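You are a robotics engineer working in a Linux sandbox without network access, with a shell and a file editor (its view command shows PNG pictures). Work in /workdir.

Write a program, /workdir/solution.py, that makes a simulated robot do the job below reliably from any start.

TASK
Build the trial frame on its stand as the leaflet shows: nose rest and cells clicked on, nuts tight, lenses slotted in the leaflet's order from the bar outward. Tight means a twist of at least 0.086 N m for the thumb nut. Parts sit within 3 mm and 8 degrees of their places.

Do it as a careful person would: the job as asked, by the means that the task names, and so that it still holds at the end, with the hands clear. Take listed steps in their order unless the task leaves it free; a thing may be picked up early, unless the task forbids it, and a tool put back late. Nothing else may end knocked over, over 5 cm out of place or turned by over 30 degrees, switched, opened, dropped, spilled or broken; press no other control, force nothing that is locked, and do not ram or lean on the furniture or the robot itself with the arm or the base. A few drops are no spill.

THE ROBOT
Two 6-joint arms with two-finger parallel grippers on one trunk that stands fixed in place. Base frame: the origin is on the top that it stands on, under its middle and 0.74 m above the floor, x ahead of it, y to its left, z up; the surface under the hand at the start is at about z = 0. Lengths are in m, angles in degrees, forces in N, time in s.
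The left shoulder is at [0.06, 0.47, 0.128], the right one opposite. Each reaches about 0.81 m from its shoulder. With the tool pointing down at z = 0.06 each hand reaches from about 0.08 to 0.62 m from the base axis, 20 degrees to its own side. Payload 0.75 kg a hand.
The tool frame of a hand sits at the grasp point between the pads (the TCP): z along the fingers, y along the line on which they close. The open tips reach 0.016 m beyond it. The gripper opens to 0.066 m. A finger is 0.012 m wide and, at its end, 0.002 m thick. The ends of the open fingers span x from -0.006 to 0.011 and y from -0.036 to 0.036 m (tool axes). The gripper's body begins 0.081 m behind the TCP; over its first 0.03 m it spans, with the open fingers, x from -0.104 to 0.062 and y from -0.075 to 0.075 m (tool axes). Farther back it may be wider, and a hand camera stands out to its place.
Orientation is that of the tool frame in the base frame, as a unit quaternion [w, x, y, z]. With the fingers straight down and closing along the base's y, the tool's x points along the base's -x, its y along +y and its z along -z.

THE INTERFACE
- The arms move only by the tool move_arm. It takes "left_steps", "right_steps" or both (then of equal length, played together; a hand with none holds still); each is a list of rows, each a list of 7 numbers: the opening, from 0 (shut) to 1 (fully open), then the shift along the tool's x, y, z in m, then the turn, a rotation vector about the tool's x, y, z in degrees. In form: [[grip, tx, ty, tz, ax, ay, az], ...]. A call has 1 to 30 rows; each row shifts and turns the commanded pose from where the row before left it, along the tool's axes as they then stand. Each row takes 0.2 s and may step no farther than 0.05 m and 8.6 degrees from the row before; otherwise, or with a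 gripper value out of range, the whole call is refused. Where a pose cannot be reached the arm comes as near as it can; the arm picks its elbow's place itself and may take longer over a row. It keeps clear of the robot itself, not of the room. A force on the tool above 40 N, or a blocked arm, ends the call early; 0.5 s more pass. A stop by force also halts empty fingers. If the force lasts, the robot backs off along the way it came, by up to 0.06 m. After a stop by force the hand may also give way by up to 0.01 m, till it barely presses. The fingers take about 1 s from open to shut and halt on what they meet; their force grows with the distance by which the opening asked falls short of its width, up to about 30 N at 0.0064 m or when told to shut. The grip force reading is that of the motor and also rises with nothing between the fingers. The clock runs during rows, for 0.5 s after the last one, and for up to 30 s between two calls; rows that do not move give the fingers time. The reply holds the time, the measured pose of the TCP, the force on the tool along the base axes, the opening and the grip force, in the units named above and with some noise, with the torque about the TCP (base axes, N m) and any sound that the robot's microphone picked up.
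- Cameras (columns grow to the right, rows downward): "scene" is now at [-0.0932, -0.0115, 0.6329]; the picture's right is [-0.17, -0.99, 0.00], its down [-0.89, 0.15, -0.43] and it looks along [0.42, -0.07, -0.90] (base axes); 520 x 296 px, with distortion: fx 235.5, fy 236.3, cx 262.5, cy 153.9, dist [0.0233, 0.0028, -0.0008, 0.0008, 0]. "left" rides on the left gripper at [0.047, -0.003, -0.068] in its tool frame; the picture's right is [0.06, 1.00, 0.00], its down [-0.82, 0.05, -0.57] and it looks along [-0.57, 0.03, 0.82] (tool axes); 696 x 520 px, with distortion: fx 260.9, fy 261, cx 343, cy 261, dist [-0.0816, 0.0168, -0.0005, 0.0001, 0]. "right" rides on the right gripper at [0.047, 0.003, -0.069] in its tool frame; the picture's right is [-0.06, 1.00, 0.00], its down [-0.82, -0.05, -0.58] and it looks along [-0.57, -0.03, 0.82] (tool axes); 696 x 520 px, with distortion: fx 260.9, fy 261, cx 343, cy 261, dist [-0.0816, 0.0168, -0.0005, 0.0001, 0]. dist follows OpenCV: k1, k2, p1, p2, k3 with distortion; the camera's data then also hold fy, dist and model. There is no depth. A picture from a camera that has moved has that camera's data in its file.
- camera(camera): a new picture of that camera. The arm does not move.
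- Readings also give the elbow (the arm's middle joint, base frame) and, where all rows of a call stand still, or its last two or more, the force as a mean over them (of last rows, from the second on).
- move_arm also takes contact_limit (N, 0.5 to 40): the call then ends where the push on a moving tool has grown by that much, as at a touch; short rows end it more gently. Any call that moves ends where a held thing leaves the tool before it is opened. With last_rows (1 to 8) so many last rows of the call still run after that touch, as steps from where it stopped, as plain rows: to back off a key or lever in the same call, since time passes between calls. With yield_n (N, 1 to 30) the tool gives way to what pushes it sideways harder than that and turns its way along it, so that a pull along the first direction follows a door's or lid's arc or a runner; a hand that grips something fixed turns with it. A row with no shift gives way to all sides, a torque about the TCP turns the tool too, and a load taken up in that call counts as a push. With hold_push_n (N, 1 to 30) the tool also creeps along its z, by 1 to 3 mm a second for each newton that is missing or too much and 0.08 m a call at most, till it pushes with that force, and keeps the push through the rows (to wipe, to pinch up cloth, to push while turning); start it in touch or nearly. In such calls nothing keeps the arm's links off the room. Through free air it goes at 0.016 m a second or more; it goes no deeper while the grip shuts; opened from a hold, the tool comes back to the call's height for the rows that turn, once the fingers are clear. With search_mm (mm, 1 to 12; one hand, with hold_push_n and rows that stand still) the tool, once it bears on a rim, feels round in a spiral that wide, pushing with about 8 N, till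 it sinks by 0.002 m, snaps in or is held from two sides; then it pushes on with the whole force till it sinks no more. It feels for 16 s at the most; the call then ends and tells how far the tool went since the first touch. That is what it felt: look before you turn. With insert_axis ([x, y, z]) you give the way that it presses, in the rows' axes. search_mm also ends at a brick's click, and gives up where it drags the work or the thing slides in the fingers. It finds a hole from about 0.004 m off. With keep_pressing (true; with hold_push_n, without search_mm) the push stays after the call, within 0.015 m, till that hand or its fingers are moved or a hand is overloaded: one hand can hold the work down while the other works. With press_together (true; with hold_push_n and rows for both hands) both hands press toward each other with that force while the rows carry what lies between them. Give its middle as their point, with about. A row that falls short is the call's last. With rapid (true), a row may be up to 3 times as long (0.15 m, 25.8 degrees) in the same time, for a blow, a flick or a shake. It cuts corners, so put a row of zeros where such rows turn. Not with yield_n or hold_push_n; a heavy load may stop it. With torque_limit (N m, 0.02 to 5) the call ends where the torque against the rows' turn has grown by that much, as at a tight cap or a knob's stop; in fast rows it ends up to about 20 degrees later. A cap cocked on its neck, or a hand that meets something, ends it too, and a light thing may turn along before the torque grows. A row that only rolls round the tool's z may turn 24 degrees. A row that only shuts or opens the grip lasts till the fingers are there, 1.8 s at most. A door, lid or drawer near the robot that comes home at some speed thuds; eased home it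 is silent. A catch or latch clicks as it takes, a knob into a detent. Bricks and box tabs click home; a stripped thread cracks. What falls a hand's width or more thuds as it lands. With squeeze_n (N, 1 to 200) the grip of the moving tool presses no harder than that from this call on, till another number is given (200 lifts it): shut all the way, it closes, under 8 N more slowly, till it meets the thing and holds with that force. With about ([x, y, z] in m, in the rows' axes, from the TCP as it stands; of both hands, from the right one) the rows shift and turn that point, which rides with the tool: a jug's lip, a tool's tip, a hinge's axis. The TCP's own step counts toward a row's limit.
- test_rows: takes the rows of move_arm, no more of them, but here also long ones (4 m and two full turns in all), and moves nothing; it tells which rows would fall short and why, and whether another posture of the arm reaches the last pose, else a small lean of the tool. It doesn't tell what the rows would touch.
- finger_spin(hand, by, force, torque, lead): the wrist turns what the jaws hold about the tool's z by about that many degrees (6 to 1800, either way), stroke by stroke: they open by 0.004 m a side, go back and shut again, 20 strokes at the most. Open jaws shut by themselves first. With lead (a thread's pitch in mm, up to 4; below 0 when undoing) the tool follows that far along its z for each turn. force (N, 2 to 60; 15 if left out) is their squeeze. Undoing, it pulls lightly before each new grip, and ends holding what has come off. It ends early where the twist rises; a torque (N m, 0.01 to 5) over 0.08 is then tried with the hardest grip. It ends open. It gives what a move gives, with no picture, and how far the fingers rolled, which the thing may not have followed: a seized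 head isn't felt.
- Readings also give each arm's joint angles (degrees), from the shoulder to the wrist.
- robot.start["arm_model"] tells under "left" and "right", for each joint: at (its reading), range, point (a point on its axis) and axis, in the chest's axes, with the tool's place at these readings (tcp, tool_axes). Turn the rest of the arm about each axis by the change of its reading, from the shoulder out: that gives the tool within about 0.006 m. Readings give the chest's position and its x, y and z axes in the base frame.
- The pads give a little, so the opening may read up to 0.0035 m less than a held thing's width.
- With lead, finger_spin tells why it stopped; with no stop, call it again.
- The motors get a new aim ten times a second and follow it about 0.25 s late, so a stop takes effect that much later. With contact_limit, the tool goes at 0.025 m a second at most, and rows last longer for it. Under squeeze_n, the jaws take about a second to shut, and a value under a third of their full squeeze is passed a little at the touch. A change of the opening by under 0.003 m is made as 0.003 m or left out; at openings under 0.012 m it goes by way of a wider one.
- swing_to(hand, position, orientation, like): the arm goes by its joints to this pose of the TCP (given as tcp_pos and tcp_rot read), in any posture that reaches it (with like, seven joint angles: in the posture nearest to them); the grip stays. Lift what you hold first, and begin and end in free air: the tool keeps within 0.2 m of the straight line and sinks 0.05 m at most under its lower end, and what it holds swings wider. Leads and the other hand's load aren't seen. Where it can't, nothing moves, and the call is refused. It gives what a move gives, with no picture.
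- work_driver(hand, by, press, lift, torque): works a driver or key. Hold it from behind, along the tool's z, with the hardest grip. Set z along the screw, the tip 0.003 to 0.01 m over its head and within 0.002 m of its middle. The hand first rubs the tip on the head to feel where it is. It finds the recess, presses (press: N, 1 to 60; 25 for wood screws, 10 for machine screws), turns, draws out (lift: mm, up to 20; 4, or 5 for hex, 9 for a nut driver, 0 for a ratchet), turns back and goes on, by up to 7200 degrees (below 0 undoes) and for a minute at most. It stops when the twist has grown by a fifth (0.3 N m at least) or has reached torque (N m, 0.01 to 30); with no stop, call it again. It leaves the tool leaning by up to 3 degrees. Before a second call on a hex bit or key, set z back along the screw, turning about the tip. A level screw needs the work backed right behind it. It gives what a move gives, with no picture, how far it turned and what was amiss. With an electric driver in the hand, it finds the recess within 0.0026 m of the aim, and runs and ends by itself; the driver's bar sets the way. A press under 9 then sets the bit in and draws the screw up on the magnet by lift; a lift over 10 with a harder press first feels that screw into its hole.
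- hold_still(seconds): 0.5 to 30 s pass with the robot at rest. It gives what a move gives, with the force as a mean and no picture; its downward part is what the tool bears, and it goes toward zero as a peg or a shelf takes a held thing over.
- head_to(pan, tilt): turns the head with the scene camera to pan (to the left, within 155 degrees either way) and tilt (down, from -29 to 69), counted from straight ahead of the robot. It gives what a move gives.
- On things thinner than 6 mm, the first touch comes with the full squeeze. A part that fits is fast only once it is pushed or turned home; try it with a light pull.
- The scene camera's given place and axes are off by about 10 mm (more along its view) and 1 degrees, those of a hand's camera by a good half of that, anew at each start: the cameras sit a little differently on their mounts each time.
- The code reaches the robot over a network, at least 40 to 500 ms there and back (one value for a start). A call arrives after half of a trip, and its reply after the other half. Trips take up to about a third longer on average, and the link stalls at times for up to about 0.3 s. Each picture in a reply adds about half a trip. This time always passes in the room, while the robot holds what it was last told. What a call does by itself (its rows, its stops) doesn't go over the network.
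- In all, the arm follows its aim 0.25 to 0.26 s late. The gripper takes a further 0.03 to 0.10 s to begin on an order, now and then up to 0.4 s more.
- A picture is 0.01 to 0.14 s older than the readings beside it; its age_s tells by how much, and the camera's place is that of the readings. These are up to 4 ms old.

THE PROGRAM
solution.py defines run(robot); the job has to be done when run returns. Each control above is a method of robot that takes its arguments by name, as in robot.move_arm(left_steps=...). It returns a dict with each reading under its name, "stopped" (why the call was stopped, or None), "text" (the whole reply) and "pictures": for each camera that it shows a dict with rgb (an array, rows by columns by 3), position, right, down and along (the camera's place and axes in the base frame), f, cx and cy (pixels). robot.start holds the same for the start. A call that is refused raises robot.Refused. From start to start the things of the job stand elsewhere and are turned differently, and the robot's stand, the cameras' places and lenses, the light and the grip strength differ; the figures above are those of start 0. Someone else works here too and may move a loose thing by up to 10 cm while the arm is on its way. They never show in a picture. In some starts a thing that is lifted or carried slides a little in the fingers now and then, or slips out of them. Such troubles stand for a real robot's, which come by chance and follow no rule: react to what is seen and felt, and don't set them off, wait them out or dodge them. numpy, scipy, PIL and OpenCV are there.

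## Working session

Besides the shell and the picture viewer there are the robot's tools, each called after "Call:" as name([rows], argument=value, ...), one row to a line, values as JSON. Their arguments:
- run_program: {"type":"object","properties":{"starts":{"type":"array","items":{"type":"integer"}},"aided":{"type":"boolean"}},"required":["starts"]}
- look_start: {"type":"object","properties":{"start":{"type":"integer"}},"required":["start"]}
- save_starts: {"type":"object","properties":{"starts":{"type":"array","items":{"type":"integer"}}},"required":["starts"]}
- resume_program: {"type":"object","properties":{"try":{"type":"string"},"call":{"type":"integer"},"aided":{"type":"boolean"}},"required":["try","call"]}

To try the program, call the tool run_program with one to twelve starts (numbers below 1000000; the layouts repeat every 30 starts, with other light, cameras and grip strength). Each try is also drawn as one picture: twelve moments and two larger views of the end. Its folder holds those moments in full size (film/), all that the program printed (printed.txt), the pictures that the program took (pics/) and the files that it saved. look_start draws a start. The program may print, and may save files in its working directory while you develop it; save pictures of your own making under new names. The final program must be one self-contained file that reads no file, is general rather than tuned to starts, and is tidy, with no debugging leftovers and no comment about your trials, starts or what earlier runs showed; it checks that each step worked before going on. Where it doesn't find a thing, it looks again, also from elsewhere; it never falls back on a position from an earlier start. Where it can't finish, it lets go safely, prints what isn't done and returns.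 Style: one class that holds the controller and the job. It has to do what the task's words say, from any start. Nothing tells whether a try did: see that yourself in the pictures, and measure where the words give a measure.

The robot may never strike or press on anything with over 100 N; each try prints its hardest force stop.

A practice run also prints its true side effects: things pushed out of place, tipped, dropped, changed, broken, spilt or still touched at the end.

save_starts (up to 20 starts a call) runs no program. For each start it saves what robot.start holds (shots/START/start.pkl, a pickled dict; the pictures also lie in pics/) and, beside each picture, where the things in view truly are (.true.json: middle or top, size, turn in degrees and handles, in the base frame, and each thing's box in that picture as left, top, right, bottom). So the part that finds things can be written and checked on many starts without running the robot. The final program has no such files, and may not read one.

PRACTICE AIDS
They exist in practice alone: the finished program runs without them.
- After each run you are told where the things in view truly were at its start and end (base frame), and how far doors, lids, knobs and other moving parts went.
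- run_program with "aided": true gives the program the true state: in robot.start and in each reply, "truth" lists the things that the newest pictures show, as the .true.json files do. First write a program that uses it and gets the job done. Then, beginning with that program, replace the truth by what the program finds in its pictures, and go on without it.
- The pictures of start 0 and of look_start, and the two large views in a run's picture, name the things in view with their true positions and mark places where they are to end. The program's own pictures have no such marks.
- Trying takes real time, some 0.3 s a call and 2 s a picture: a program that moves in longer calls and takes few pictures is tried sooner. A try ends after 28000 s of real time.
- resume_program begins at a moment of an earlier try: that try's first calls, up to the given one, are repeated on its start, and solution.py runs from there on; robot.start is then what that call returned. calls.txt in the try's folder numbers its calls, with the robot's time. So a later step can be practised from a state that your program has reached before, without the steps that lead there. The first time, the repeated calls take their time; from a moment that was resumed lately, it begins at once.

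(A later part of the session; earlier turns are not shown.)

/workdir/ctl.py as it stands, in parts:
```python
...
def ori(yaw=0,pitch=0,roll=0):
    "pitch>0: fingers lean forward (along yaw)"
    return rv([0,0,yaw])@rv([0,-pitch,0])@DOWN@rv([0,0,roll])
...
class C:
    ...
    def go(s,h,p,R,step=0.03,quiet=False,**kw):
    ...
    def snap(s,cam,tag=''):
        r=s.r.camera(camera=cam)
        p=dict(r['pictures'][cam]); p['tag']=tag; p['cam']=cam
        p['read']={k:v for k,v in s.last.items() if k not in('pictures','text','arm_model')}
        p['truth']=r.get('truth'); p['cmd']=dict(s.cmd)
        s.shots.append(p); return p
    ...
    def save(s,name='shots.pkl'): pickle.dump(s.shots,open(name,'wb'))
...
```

View /workdir/my/a.png

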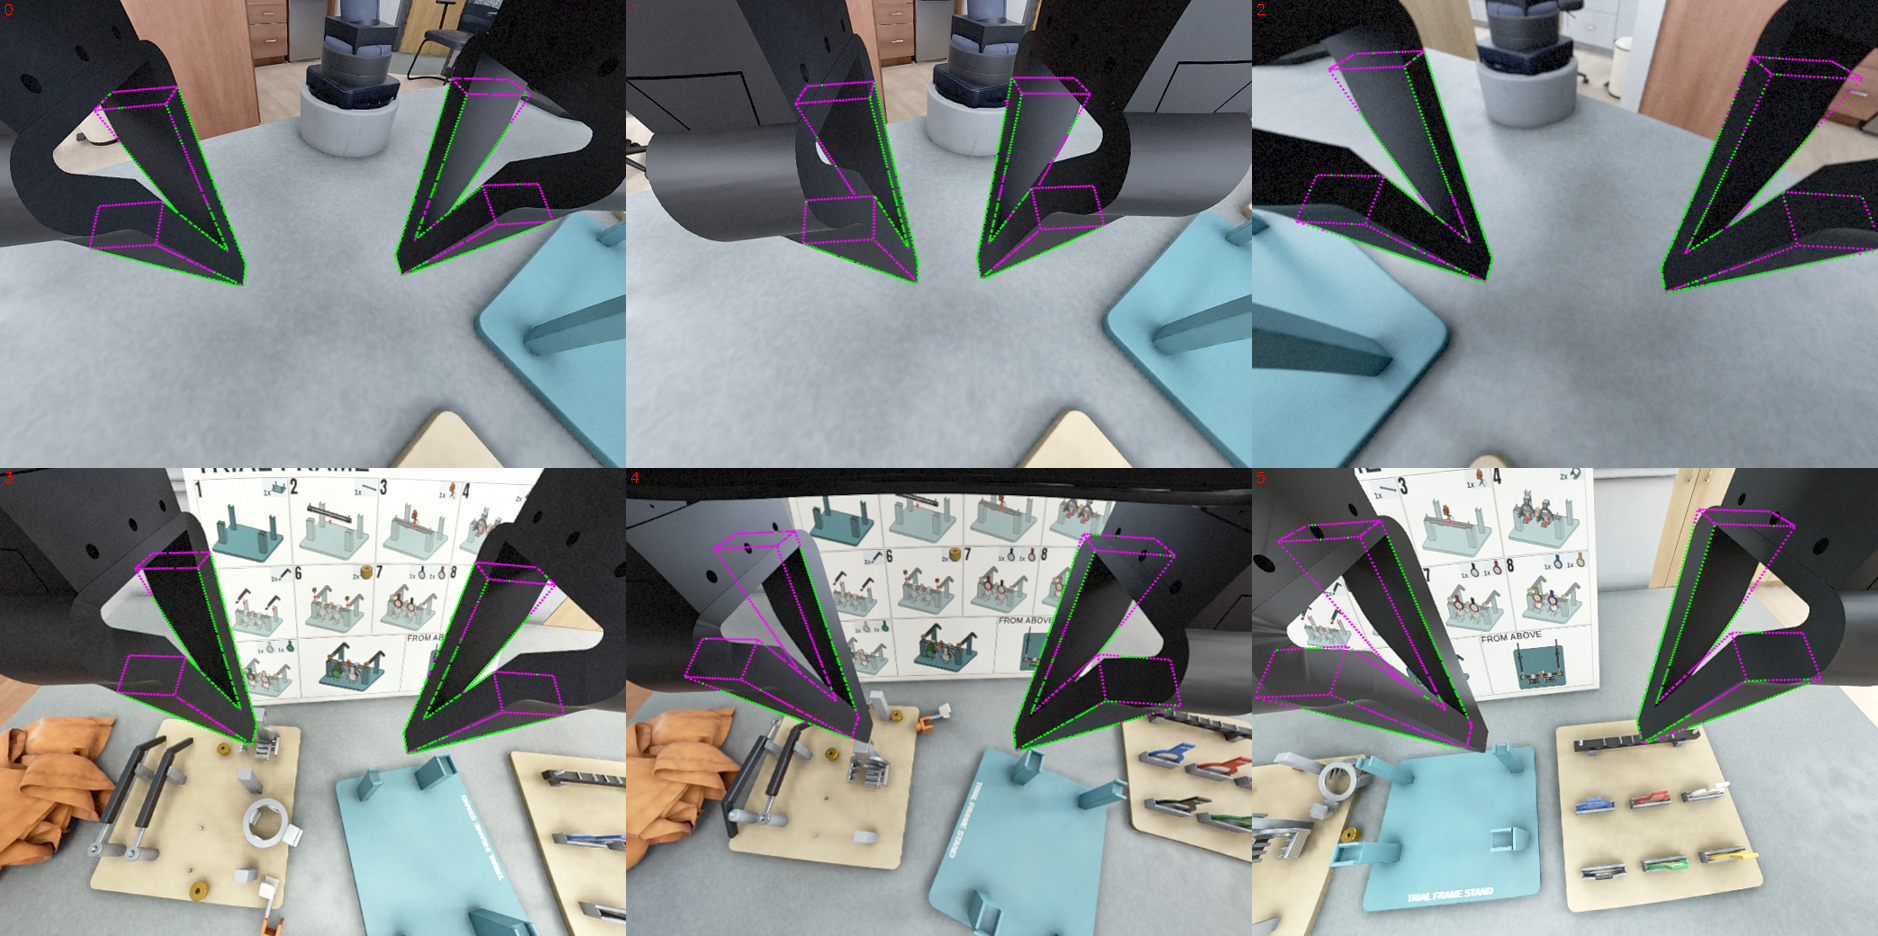

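```bash
cd /workdir; cat > exp1.py <<'E'
def run(robot):
    c=C(robot)
    for hh,sg in (('right',-1),('left',1)):
        R=ori(-sg*100,-25)
        c.go(hh,[0.2,sg*0.17,0.2],ori(-sg*50),quiet=True); c.go(hh,[0.11,sg*0.19,0.15],R,quiet=True); c.go(hh,[0.11,sg*0.19,0.05],R,quiet=True)
        for g in (1,0.6,0.3,0.1,0):
            c.g[hh]=g; c.last=robot.move_arm(**{hh+'_steps':[[g,0,0,0,0,0,0]]}); c.snap(hh,f'finger {g}')
        c.go(hh,[0.15,sg*0.25,0.2],R,quiet=True)
    c.save()
E
cat ctl.py exp1.py > solution.py
```

```text
(no output)
```

Call:
run_program(starts=[0,8,16,26], aided=true)

```text
start 0: the program ran to its end; ended at 30 s after 28 calls; force stops 0; side effects: none; picture: runs/010_start0/film.png
truly, at the start (base frame, m): trial frame stand middle [0.295, 0.013, 0.041], turned 15.0 degrees; bridge bar middle [0.382, -0.227, 0.032], turned -91.0 degrees; side arm middle [0.325, 0.34, 0.033], turned -88.0 degrees; side arm middle [0.326, 0.302, 0.033], turned -88.0 degrees; minus sphere lens middle [0.312, -0.224, 0.038], turned -91.0 degrees; plus sphere lens middle [0.253, -0.16, 0.038], turned -91.0 degrees; minus cylinder lens middle [0.25, -0.284, 0.038], turned -91.0 degrees; plus cylinder lens middle [0.313, -0.162, 0.038], turned -91.0 degrees; filter lens middle [0.252, -0.222, 0.038], turned -91.0 degrees; prism lens middle [0.31, -0.286, 0.038], turned -91.0 degrees; nose rest middle [0.23, 0.168, 0.012], turned 170.0 degrees; lens cell middle [0.397, 0.207, 0.042], turned -88.0 degrees; thumb nut middle [0.24, 0.238, 0.014], turned -47.0 degrees; lens cell middle [0.304, 0.175, 0.028], turned -19.0 degrees; thumb nut middle [0.386, 0.257, 0.014], turned -19.0 degrees; trial lens board middle [0.32, -0.226,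 0.012], turned -91.0 degrees
truly, at the end (base frame, m): trial frame stand middle [0.295, 0.013, 0.041], turned 15.0 degrees; bridge bar middle [0.382, -0.227, 0.032], turned -91.0 degrees; minus sphere lens middle [0.312, -0.224, 0.038], turned -91.0 degrees; minus cylinder lens middle [0.25, -0.284, 0.038], turned -91.0 degrees; plus cylinder lens middle [0.313, -0.162, 0.038], turned -91.0 degrees; filter lens middle [0.252, -0.222, 0.038], turned -91.0 degrees; prism lens middle [0.31, -0.286, 0.038], turned -91.0 degrees; nose rest middle [0.23, 0.168, 0.012], turned 170.0 degrees; lens cell middle [0.397, 0.207, 0.042], turned -88.0 degrees; thumb nut middle [0.24, 0.238, 0.014], turned -47.0 degrees; lens cell middle [0.304, 0.175, 0.028], turned -19.0 degrees; thumb nut middle [0.386, 0.257, 0.014], turned -19.0 degrees; trial lens board middle [0.32, -0.226, 0.012], turned -91.0 degrees; frame parts board middle [0.329, 0.26, 0.035], turned -88.0 degrees; orange t-shirt middle [0.302, 0.487, 0.028], its own corners (two of the hem, then the upper outer ends) [[0.239, 0.505, 0.002], [0.268, 0.418, 0.002], [0.298, 0.391, 0.001], [0.258, 0.569, 0.001]], the middle of its top edge [0.402, 0.466, 0.002], 20% lying open

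start 8: the program ran to its end; ended at 28 s after 28 calls; force stops 0; side effects: none; picture: runs/010_start8/film.png
truly, at the start (base frame, m): trial frame stand middle [0.236, 0.029, 0.041], turned 174.0 degrees; bridge bar middle [0.38, -0.212, 0.032], turned -84.0 degrees; side arm middle [0.288, 0.328, 0.033], turned -81.0 degrees; side arm middle [0.294, 0.29, 0.033], turned -81.0 degrees; minus sphere lens middle [0.31, -0.217, 0.038], turned -84.0 degrees; plus sphere lens middle [0.244, -0.162, 0.038], turned -84.0 degrees; minus cylinder lens middle [0.257, -0.285, 0.038], turned -84.0 degrees; plus cylinder lens middle [0.304, -0.156, 0.038], turned -84.0 degrees; filter lens middle [0.25, -0.223, 0.038], turned -84.0 degrees; prism lens middle [0.316, -0.279, 0.038], turned -84.0 degrees; nose rest middle [0.224, 0.2, 0.016], turned 82.0 degrees; lens cell middle [0.38, 0.159, 0.028], turned -3.0 degrees; thumb nut middle [0.337, 0.258, 0.014], turned 23.0 degrees; lens cell middle [0.312, 0.195, 0.042], turned -81.0 degrees; thumb nut middle [0.303, 0.254, 0.014], turned -26.0 degrees; trial lens board middle [0.318, -0.219, 0.012], turned -84.0 degrees
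truly, at the end (base frame, m): trial frame stand middle [0.236, 0.029, 0.041], turned 174.0 degrees; bridge bar middle [0.38, -0.212, 0.032], turned -84.0 degrees; minus sphere lens middle [0.31, -0.217, 0.038], turned -84.0 degrees; minus cylinder lens middle [0.257, -0.285, 0.038], turned -84.0 degrees; plus cylinder lens middle [0.304, -0.156, 0.038], turned -84.0 degrees; filter lens middle [0.25, -0.223, 0.038], turned -84.0 degrees; prism lens middle [0.316, -0.279, 0.038], turned -84.0 degrees; nose rest middle [0.224, 0.2, 0.016], turned 82.0 degrees; lens cell middle [0.38, 0.159, 0.028], turned -3.0 degrees; lens cell middle [0.312, 0.195, 0.042], turned -81.0 degrees; frame parts board middle [0.302, 0.249, 0.035], turned -81.0 degrees; trial lens board middle [0.318, -0.219, 0.012], turned -84.0 degrees; orange t-shirt middle [0.302, 0.487, 0.028], its own corners (two of the hem, then the upper outer ends) [[0.239, 0.505, 0.002], [0.267, 0.418, 0.002], [0.298, 0.391, 0.001], [0.258, 0.569, 0.001]], the middle of its top edge [0.401, 0.466, 0.002], 20% lying open

start 16: the program ran to its end; ended at 27 s after 28 calls; force stops 0; side effects: none; picture: runs/010_start16/film.png
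truly, at the start (base frame, m): trial frame stand middle [0.291, 0.031, 0.041], turned 91.0 degrees; bridge bar middle [0.401, -0.195, 0.032], turned -85.0 degrees; side arm middle [0.338, 0.341, 0.033], turned -92.0 degrees; side arm middle [0.337, 0.303, 0.033], turned -92.0 degrees; minus sphere lens middle [0.331, -0.199, 0.038], turned -85.0 degrees; plus sphere lens middle [0.266, -0.142, 0.038], turned -85.0 degrees; minus cylinder lens middle [0.276, -0.265, 0.038], turned -85.0 degrees; plus cylinder lens middle [0.325, -0.137, 0.038], turned -85.0 degrees; filter lens middle [0.271, -0.204, 0.038], turned -85.0 degrees; prism lens middle [0.336, -0.26, 0.038], turned -85.0 degrees; nose rest middle [0.267, 0.197, 0.04], turned -92.0 degrees; lens cell middle [0.401, 0.203, 0.042], turned -92.0 degrees; thumb nut middle [0.298, 0.27, 0.014], turned -52.0 degrees; lens cell middle [0.335, 0.206, 0.042], turned -92.0 degrees; thumb nut middle [0.37, 0.27, 0.014], turned 1.0 degrees; frame parts board middle [0.336, 0.261, 0.035], turned -92.0 degrees
truly, at the end (base frame, m): trial frame stand middle [0.291, 0.031, 0.041], turned 91.0 degrees; bridge bar middle [0.401, -0.195, 0.032], turned -85.0 degrees; minus sphere lens middle [0.331, -0.199, 0.038], turned -85.0 degrees; plus sphere lens middle [0.266, -0.142, 0.038], turned -85.0 degrees; minus cylinder lens middle [0.276, -0.265, 0.038], turned -85.0 degrees; plus cylinder lens middle [0.325, -0.137, 0.038], turned -85.0 degrees; filter lens middle [0.271, -0.204, 0.038], turned -85.0 degrees; prism lens middle [0.336, -0.26, 0.038], turned -85.0 degrees; nose rest middle [0.267, 0.197, 0.04], turned -92.0 degrees; lens cell middle [0.401, 0.203, 0.042], turned -92.0 degrees; thumb nut middle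 [0.298, 0.27, 0.014], turned -52.0 degrees; lens cell middle [0.335, 0.206, 0.042], turned -92.0 degrees; thumb nut middle [0.37, 0.27, 0.014], turned 1.0 degrees; frame parts board middle [0.336, 0.261, 0.035], turned -92.0 degrees; trial lens board middle [0.339, -0.2, 0.012], turned -85.0 degrees; orange t-shirt middle [0.302, 0.487, 0.028], its own corners (two of the hem, then the upper outer ends) [[0.239, 0.505, 0.002], [0.267, 0.418, 0.002], [0.298, 0.391, 0.001], [0.258, 0.569, 0.001]], the middle of its top edge [0.401, 0.466, 0.002], 20% lying open

start 26: the program ran to its end; ended at 26 s after 28 calls; force stops 0; side effects: none; picture: runs/010_start26/film.png
truly, at the start (base frame, m): trial frame stand middle [0.31, -0.005, 0.041], turned -2.0 degrees; bridge bar middle [0.373, -0.243, 0.032], turned -102.0 degrees; side arm middle [0.313, 0.327, 0.033], turned -87.0 degrees; side arm middle [0.315, 0.289, 0.033], turned -87.0 degrees; minus sphere lens middle [0.305, -0.226, 0.038], turned -102.0 degrees; plus sphere lens middle [0.259, -0.153, 0.038], turned -102.0 degrees; minus cylinder lens middle [0.233, -0.274, 0.038], turned -102.0 degrees; plus cylinder lens middle [0.318, -0.166, 0.038], turned -102.0 degrees; filter lens middle [0.246, -0.214, 0.038], turned -102.0 degrees; prism lens middle [0.292, -0.287, 0.038], turned -102.0 degrees; nose rest middle [0.225, 0.145, 0.014], turned -154.0 degrees; lens cell middle [0.386, 0.164, 0.02], turned -129.0 degrees; thumb nut middle [0.412, 0.262, 0.014], turned 59.0 degrees; lens cell middle [0.322, 0.192, 0.042], turned -87.0 degrees; thumb nut middle [0.363, 0.259, 0.014], turned -2.0 degrees; trial lens board middle [0.312, -0.23, 0.012], turned -102.0 degrees
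truly, at the end (base frame, m): trial frame stand middle [0.31, -0.005, 0.041], turned -2.0 degrees; bridge bar middle [0.373, -0.243, 0.032], turned -102.0 degrees; minus sphere lens middle [0.305, -0.226, 0.038], turned -102.0 degrees; minus cylinder lens middle [0.233, -0.274, 0.038], turned -102.0 degrees; prism lens middle [0.292, -0.287, 0.038], turned -102.0 degrees; nose rest middle [0.225, 0.145, 0.014], turned -154.0 degrees; lens cell middle [0.386, 0.164, 0.02], turned -129.0 degrees; lens cell middle [0.322, 0.192, 0.042], turned -87.0 degrees; trial lens board middle [0.312, -0.23, 0.012], turned -102.0 degrees; frame parts board middle [0.318, 0.247, 0.035], turned -87.0 degrees; orange t-shirt middle [0.302, 0.487, 0.028], its own corners (two of the hem, then the upper outer ends) [[0.239, 0.505, 0.002], [0.268, 0.418, 0.002], [0.298, 0.391, 0.001], [0.258, 0.569, 0.001]], the middle of its top edge [0.402, 0.466, 0.002], 20% lying open
```

```bash
cd /workdir && ls && wc -l src/*.py *.py
```

```text
calib.py
ctl.py
dev.py
exp1.py
lib.py
my
pics
runs
shots
solution.py
src
start0
t1.py
t2.py
t3.py
  207 src/a_geom.py
  196 src/c_vision.py
  119 calib.py
   72 ctl.py
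   65 dev.py
    9 exp1.py
   34 lib.py
   81 solution.py
   10 t1.py
   16 t2.py
   30 t3.py
  839 total
```

```bash
cd /workdir && cat src/a_geom.py src/c_vision.py
```

```text
import itertools
import math

import cv2
import numpy as np
from scipy.optimize import least_squares
from scipy.spatial import ConvexHull
from scipy.spatial.transform import Rotation

# ---------------------------------------------------------------------------
# Rigid motions. Lengths are in millimetres and angles in degrees throughout.
# ---------------------------------------------------------------------------

EX, EY, EZ = np.eye(3)
RAD = math.pi / 180


def unit(v):
    v = np.asarray(v, float)
    return v / np.maximum(np.linalg.norm(v, axis=-1, keepdims=True), 1e-12)


def rot(v):
    """Rotation matrix of a rotation vector."""
    return cv2.Rodrigues(np.asarray(v, float) * RAD)[0]


def rotvec(matrix):
    return Rotation.from_matrix(matrix[:3, :3]).as_rotvec(degrees=True)


def pose(p=(0, 0, 0), turn=(0, 0, 0)):
    """4 x 4 pose from a position and a rotation vector or matrix."""
    out = np.eye(4)
    out[:3, :3] = rot(turn) if np.ndim(turn) == 1 else turn
    out[:3, 3] = p
    return out


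def inv(a):
    return pose(-a[:3, :3].T @ a[:3, 3], a[:3, :3].T)


def carry(a, points):
    return np.asarray(points, float) @ a[:3, :3].T + a[:3, 3]


def twist(a):
    """Shift and rotation vector of a pose, as six numbers."""
    return np.r_[a[:3, 3], rotvec(a)]


def nudge(a, step):
    """A pose shifted and turned about its own origin, along the outer axes."""
    return pose(a[:3, 3] + step[:3], rot(step[3:]) @ a[:3, :3])


def gap(a, b):
    """The step that nudges pose b onto pose a."""
    return np.r_[a[:3, 3] - b[:3, 3], rotvec(a[:3, :3] @ b[:3, :3].T)]


def lifted(a, dz):
    return pose((0, 0, dz)) @ a


def yaw_of(a):
    return math.degrees(math.atan2(a[1, 0], a[0, 0]))


def angle_between(a, b):
    return math.degrees(math.acos(np.clip(unit(a) @ unit(b), -1, 1)))


def wrap(angle):
    return (angle + 180) % 360 - 180


# ---------------------------------------------------------------------------
# Shapes: unions of convex solids, with sample points along their edges.
# ---------------------------------------------------------------------------

def box(x, y, z):
    return np.array(list(itertools.product(x, y, z)), float)


def prism(outline, span, axis=2):
    """Convex outline drawn out along an axis; the outline keeps the other axes' order."""
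    return np.vstack([np.insert(np.asarray(outline, float), axis, s, axis=1) for s in span])


def circle(radius, centre=(0, 0), count=24):
    a = np.arange(count) * 2 * math.pi / count
    return np.c_[np.cos(a), np.sin(a)] * radius + centre


def ring(inner, outer, span, axis=2, centre=(0, 0), count=24):
    a, b = circle(inner, centre, count), circle(outer, centre, count)
    return [prism([a[i - 1], a[i], b[i], b[i - 1]], span, axis) for i in range(count)]


def plate(half_x, half_y, radius, height):
    corners = box((radius - half_x, half_x - radius), (radius - half_y, half_y - radius), (0,))
    return prism(np.vstack([circle(radius, c[:2], 16) for c in corners]), (0, height))


def mirrored(solids, axis=0):
    flip = np.ones(3)
    flip[axis] = -1
    return list(solids) + [s * flip for s in solids]


class Shape:
    """A rigid thing made of convex solids, given as {material: [corner points, ...]}."""

    def __init__(self, parts, spacing=0.8):
        self.solids = [s for group in parts.values() for s in group]
        materials = [m for m, group in parts.items() for _ in group]
        hulls = [ConvexHull(s) for s in self.solids]
        faces = [np.unique(h.equations.round(6) + 0.0, axis=0) for h in hulls]
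        self.planes = np.zeros((len(faces), max(map(len, faces)), 4))
        self.planes[:, :, 3] = -1e6
        for k, f in enumerate(faces):
            self.planes[k, :len(f)] = f
        self.low = np.array([s.min(0) for s in self.solids])
        self.high = np.array([s.max(0) for s in self.solids])
        self.corners = np.vstack(self.solids)
        self.hull = self.corners[ConvexHull(self.corners).vertices]
        self.middle = (self.low.min(0) + self.high.max(0)) / 2
        self.radius = np.linalg.norm(self.hull - self.middle, axis=1).max()
        self.spacing = spacing
        self._sample_edges(hulls, materials)

    def _sample_edges(self, hulls, materials):
        rows, first = [], 0
        for hull, material in zip(hulls, materials):
            centre = hull.points.mean(0)
            for f, (corners, others) in enumerate(zip(hull.simplices, hull.neighbors)):
                for k, g in enumerate(others):
                    n1, n2 = hull.equations[f, :3], hull.equations[g, :3]
                    if g < f or n1 @ n2 > 0.9999:
                        continue
                    i, j = np.delete(corners, k)
                    length = np.linalg.norm(hull.points[j] - hull.points[i])
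                    count = max(1, round(length / self.spacing))
                    rows += [(first + i, first + j, (s + 0.5) / count, length / count,
                              *n1, *n2, *centre, MATERIALS.index(material)) for s in range(count)]
            first += len(hull.points)
        rows = np.array(rows)
        a, b = self.corners[rows[:, 0].astype(int)], self.corners[rows[:, 1].astype(int)]
        point, tangent = a + (b - a) * rows[:, 2:3], unit(b - a)
        n1, n2 = rows[:, 4:7], rows[:, 7:10]
        # Directions that lead away from the edge along each of its two faces.
        t1 = -unit(n2 - n1 * np.sum(n1 * n2, 1, keepdims=True))
        t2 = -unit(n1 - n2 * np.sum(n1 * n2, 1, keepdims=True))
        open1 = ~self.contains(point + 0.03 * n1 + 0.15 * t1)
        open2 = ~self.contains(point + 0.03 * n2 + 0.15 * t2)
        crease = self.contains(point + 0.1 * (n1 + n2)) & (open1 ^ open2)
        keep = (open1 & open2) | crease
        n1 = np.where((crease & open2)[:, None], n2, n1)
        n2 = np.where(crease[:, None], n1, n2)
        self.source = rows[keep, :3]
        self.point, self.tangent, self.n1, self.n2 = point[keep], tangent[keep], n1[keep], n2[keep]
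        self.inward = unit(t1 + t2)[keep]
        self.length = rows[keep, 3]
        self.smooth = (~crease & (np.sum(n1 * n2, 1) > 0.9))[keep]
        self.material = rows[keep, 13].astype(int)
        self.rank = np.arange(keep.sum()) * 0.6180339887 % 1

    def depth(self, points, reach=0.0):
        """How far each point is inside the shape (negative outside, down to -reach)."""
        out = np.full(len(points), -reach - 1e-6)
        near = np.flatnonzero(np.all((points > self.low.min(0) - reach)
                                     & (points < self.high.max(0) + reach), 1))
        p = points[near, None]
        i, k = np.nonzero(np.all((p > self.low - reach) & (p < self.high + reach), 2))
        planes = self.planes[k]
        inside = -(np.einsum('nfk,nk->nf', planes[:, :, :3], points[near[i]]) + planes[:, :, 3]).max(1)
        np.maximum.at(out, near[i], inside)
        return out

    def contains(self, points):
        return self.depth(points) > 0

    def hides(self, eye, points, slack=0.3):
        """Which of the points the shape hides from the eye."""
        hidden = np.zeros(len(points), bool)
        ray = points - eye
        far = np.linalg.norm(ray, axis=1)
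        ray /= far[:, None]
        centre = (self.low + self.high) / 2 - eye
        radius = np.linalg.norm(self.high - self.low, axis=1) / 2
        along = ray @ centre.T
        i, k = np.nonzero((np.sum(centre ** 2, 1) - along ** 2 < radius ** 2)
                          & (along - radius < far[:, None]))
        planes = self.planes[k]
        slope = np.einsum('nfk,nk->nf', planes[:, :, :3], ray[i])
        slope[np.abs(slope) < 1e-9] = 1e-9
        cross = -(self.planes @ np.r_[eye, 1] + 0.05)[k] / slope
        enter = np.where(slope < 0, cross, 0).max(1)
        leave = np.where(slope > 0, cross, np.inf).min(1)
        hidden[i[(enter < leave) & (enter < far[i] - slack)]] = True
        return hidden


MATERIALS = ['steel', 'teal', 'wood', 'dark', 'orange', 'brass', 'pale',
             'red', 'blue', 'yellow', 'green', 'white', 'black']
# ---------------------------------------------------------------------------
# Pictures, and the fitting of shapes to the edges seen in them.
# ---------------------------------------------------------------------------

# Direction of each paint in the plane of log colour ratios, the leeway of that
# direction, and the least and most strength of the colour.
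PAINTS = {'teal': (161, 14, 0.22, 9), 'wood': (9, 14, 0.16, 0.85), 'orange': (-7, 12, 0.6, 9),
          'brass': (16, 7, 0.72, 9), 'red': (-25, 16, 0.35, 9), 'blue': (186, 13, 0.3, 9),
          'yellow': (16, 9, 0.72, 9), 'green': (110, 38, 0.17, 9)}


def ramp(x, low, high):
    return np.clip((x - low) / (high - low), 0, 1)


class View:
    """One picture of a hand camera, with the maps that the fitting needs."""

    def __init__(self, picture, white=None):
        self.rgb = np.asarray(picture['rgb'])
        self.height, self.width = self.rgb.shape[:2]
        self.focal = np.array([picture['f'], picture.get('fy', picture['f'])])
        self.centre = np.array([picture['cx'], picture['cy']])
        self.dist = np.array(picture.get('dist', np.zeros(5)), float)
        axes = np.array([picture['right'], picture['down'], picture['along']], float).T
        self.reported = pose(np.array(picture['position']) * 1000, Rotation.from_matrix(axes).as_matrix())
        self.pose = self.reported
        image = cv2.GaussianBlur(self.rgb.astype(np.float32), (0, 0), 0.6)
        self.white = self._grey_level(image) if white is None else white
        image *= (130 / self.white).astype(np.float32)
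        self.image = image
        grey = image.mean(2, keepdims=True)
        vivid = grey + 1.6 * (image - grey)
        self.slope_x = cv2.Scharr(vivid, -1, 1, 0, scale=1 / 32)
        self.slope_y = cv2.Scharr(vivid, -1, 0, 1, scale=1 / 32)
        self.grey = grey[..., 0]
        warm, green = self._ratios(image)
        self.hue = np.degrees(np.arctan2(green, warm))
        self.strength = np.hypot(warm, green)
        self._paints = {}

    @staticmethod
    def _ratios(image):
        r, g, b = np.moveaxis(np.log(image + 8), -1, 0)
        return r - b, g - (r + b) / 2

    def _grey_level(self, image):
        """The colour of the grey bench top."""
        pixels = image[::4, ::4].reshape(-1, 3)
        warm, green = self._ratios(pixels)
        lit, middle = pixels.mean(1) > 60, np.array([0.0, 0.04])
        for reach in (0.25, 0.15, 0.08):
            near = lit & (np.hypot(warm - middle[0], green - middle[1]) < reach)
            if near.sum() < 50:
                return np.full(3, 140.0)
            middle = np.median(warm[near]), np.median(green[near])
        return np.median(pixels[near], 0)

    def paint(self, name):
        """For each pixel, how well it agrees with a material (0 to 1)."""
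        if name not in self._paints:
            if name in PAINTS:
                hue, leeway, least, most = PAINTS[name]
                out = (ramp(np.abs(wrap(self.hue - hue)), 1.5 * leeway, 0.7 * leeway)
                       * ramp(self.strength, 0.6 * least, 1.2 * least)
                       * ramp(self.strength, 1.2 * most, 0.9 * most))
            elif name in ('dark', 'black'):
                out = ramp(self.grey, 105, 65) * ramp(self.strength, 0.6, 0.35)
            elif name in ('pale', 'white'):
                out = ramp(self.grey, 50, 90) * ramp(self.strength, 0.42, 0.25)
            else:
                out = ramp(self.strength, 0.7, 0.3)
            self._paints[name] = out.astype(np.float32)
        return self._paints[name]

    def project(self, points):
        """Pixels of points that are given in the camera's frame."""
        z = np.maximum(points[..., 2], 5.0)
        x, y = np.clip(points[..., 0] / z, -3, 3), np.clip(points[..., 1] / z, -3, 3)
        k1, k2, p1, p2, k3 = self.dist
        r2 = x * x + y * y
        gain = 1 + r2 * (k1 + r2 * (k2 + r2 * k3))
        return np.stack([x * gain + 2 * p1 * x * y + p2 * (r2 + 2 * x * x),
                         y * gain + 2 * p2 * x * y + p1 * (r2 + 2 * y * y)], -1) * self.focal + self.centre

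    def pixels(self, points):
        """Pixels of points that are given in the room's frame."""
        return self.project(carry(inv(self.pose), points))

    def rays(self, pixels):
        """Directions, in the room's frame, in which the pixels look."""
        lens = np.array([[self.focal[0], 0, self.centre[0]], [0, self.focal[1], self.centre[1]], [0, 0, 1]])
        flat = cv2.undistortPointsIter(np.asarray(pixels, float).reshape(-1, 1, 2), lens, self.dist, None, None,
                                       (cv2.TERM_CRITERIA_COUNT, 20, 0)).reshape(-1, 2)
        return unit(np.c_[flat, np.ones(len(flat))]) @ self.pose[:3, :3].T

    def on_level(self, pixels, z):
        """Where the pixels' rays meet a level plane; rays that do not sink end far away."""
        rays, eye = self.rays(pixels), self.pose[:3, 3]
        return eye + rays * ((z - eye[2]) / np.minimum(rays[:, 2], -0.02))[:, None]

    def inside(self, pixels, margin=4):
        return np.all((pixels > margin) & (pixels < (self.width - margin, self.height - margin)), -1)

    @staticmethod
    def sample(image, pixels):
        pixels = np.ascontiguousarray(pixels, np.float32)
        if pixels.size == 0:
            return np.zeros(pixels.shape[:-1] + image.shape[2:], np.float32)
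        flat = pixels.reshape(-1, pixels.shape[-2], 2)
        out = np.concatenate([cv2.remap(image, flat[i:i + 30000], None, cv2.INTER_LINEAR,
                                        borderMode=cv2.BORDER_REPLICATE) for i in range(0, len(flat), 30000)])
        return out.reshape(pixels.shape[:-1] + image.shape[2:])


class Outline:
    """The edge points of a shape that a view should show, and the edges found near them."""

    def __init__(self, view, shape, place, others=(), step=3.0):
        """place, and the places in others, are poses in the camera's frame."""
        self.view = view
        eye = inv(place)[:3, 3]
        sight = eye - shape.point
        front1, front2 = np.sum(shape.n1 * sight, 1) > 0, np.sum(shape.n2 * sight, 1) > 0
        rim = front1 ^ front2
        k = np.flatnonzero(rim | (front1 & front2 & ~shape.smooth))
        seen = carry(place, shape.point[k])
        pixel = view.project(seen)
        along = (view.project(seen + 0.1 * shape.tangent[k] @ place[:3, :3].T) - pixel) * 10
        scale = np.linalg.norm(along, axis=1)
        keep = (shape.rank[k] < scale * shape.length[k] / step) & view.inside(pixel) & (seen[:, 2] > 15)
        k, seen, pixel, along = k[keep], seen[keep], pixel[keep], along[keep]
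        keep = ~shape.hides(eye, shape.point[k])
        k, seen, pixel, along = k[keep], seen[keep], pixel[keep], along[keep]
        normal = unit(along)[:, ::-1] * (1, -1)
        inward = view.project(seen + 0.1 * shape.inward[k] @ place[:3, :3].T) - pixel
        normal *= np.where(np.sum(normal * inward, 1) > 0, -1, 1)[:, None]
        keep = np.ones(len(k), bool)
        for other, where in others:
            back = inv(where)
            keep[keep] = ~other.hides(back[:3, 3], carry(back, seen[keep]))
        keep &= view.sample(view.blind, pixel) < 0.5
        self.index = k[keep]
        self.point, self.pixel, self.normal = shape.point[self.index], pixel[keep], normal[keep]
        self.rim, self.material = rim[self.index], shape.material[self.index]

    def search(self, reach, count=5):
        """Look across each edge point for the strongest steps in the picture."""
        view, step = self.view, 0.5 if reach < 12 else 1.0
        s = np.arange(-reach - step, reach + 1.5 * step, step)
        n = self.normal[:, None].astype(np.float32)
        at = self.pixel[:, None] + s[None, :, None] * n
        gx, gy = view.sample(view.slope_x, at), view.sample(view.slope_y, at)
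        across = np.sum((gx * n[..., :1] + gy * n[..., 1:]) ** 2, 2)
        askew = np.sum(gx ** 2 + gy ** 2, 2) - across
        size = np.sqrt(across)
        left, mid, right = size[:, :-2], size[:, 1:-1], size[:, 2:]
        at = at[:, 1:-1]
        contrast = np.sqrt(np.maximum(across - 2 * askew, 0))[:, 1:-1] / (view.sample(view.grey, at) + 50)
        weight = contrast ** 2 / (contrast ** 2 + 0.045 ** 2) * ((mid >= left) & (mid > right))
        weight *= view.sample(view.blind, at) < 0.5
        for m in np.unique(self.material):
            rows = self.material == m
            paint = view.paint(MATERIALS[m])
            inner = view.sample(paint, at[rows] - 1.6 * n[rows])
            outer = view.sample(paint, at[rows] + 1.6 * n[rows])
            agrees = np.where(self.rim[rows, None], inner, np.sqrt(inner * outer))
            weight[rows] *= 0.08 + 0.92 * agrees
        offset = s[1:-1] + step * np.clip((left - right) / (2 * (left + right - 2 * mid) - 1e-6), -0.5, 0.5)
        best = np.argsort(-weight, 1)[:, :count]
        self.offset = np.take_along_axis(offset, best, 1)
        self.weight = np.take_along_axis(weight, best, 1)
        return self

    def shift(self, place):
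        """How far the edge points move across their edges when the shape takes another place."""
        return np.sum((self.view.project(carry(place, self.point)) - self.pixel) * self.normal, 1)

    def support(self, shift=0.0, blur=1.0):
        """For each edge point, how well the picture bears it out (0 to 1)."""
        miss = self.offset - np.reshape(shift, (-1, 1))
        return (self.weight * np.exp(-0.5 * (miss / blur) ** 2)).max(1)


def settle(offset, weight, jacobian, x, mean, stiffness, blurs, noise=1.2):
    """Move x till the edge points lie on the edges found; gives x and the edges' information."""
    information = np.zeros((len(x), len(x)))
    for blur in blurs:
        miss = offset - (jacobian @ x)[:, None]
        share = weight * np.exp(-0.5 * (miss / blur) ** 2)
        share /= share.sum(1, keepdims=True) + 0.15
        pull = share.sum(1) / max(noise, blur) ** 2
        information = jacobian.T @ (jacobian * pull[:, None])
        force = jacobian.T @ (np.sum(share * miss, 1) / max(noise, blur) ** 2)
        x = x + np.linalg.solve(information + stiffness, force - stiffness @ (x - mean))
    return x, information
```

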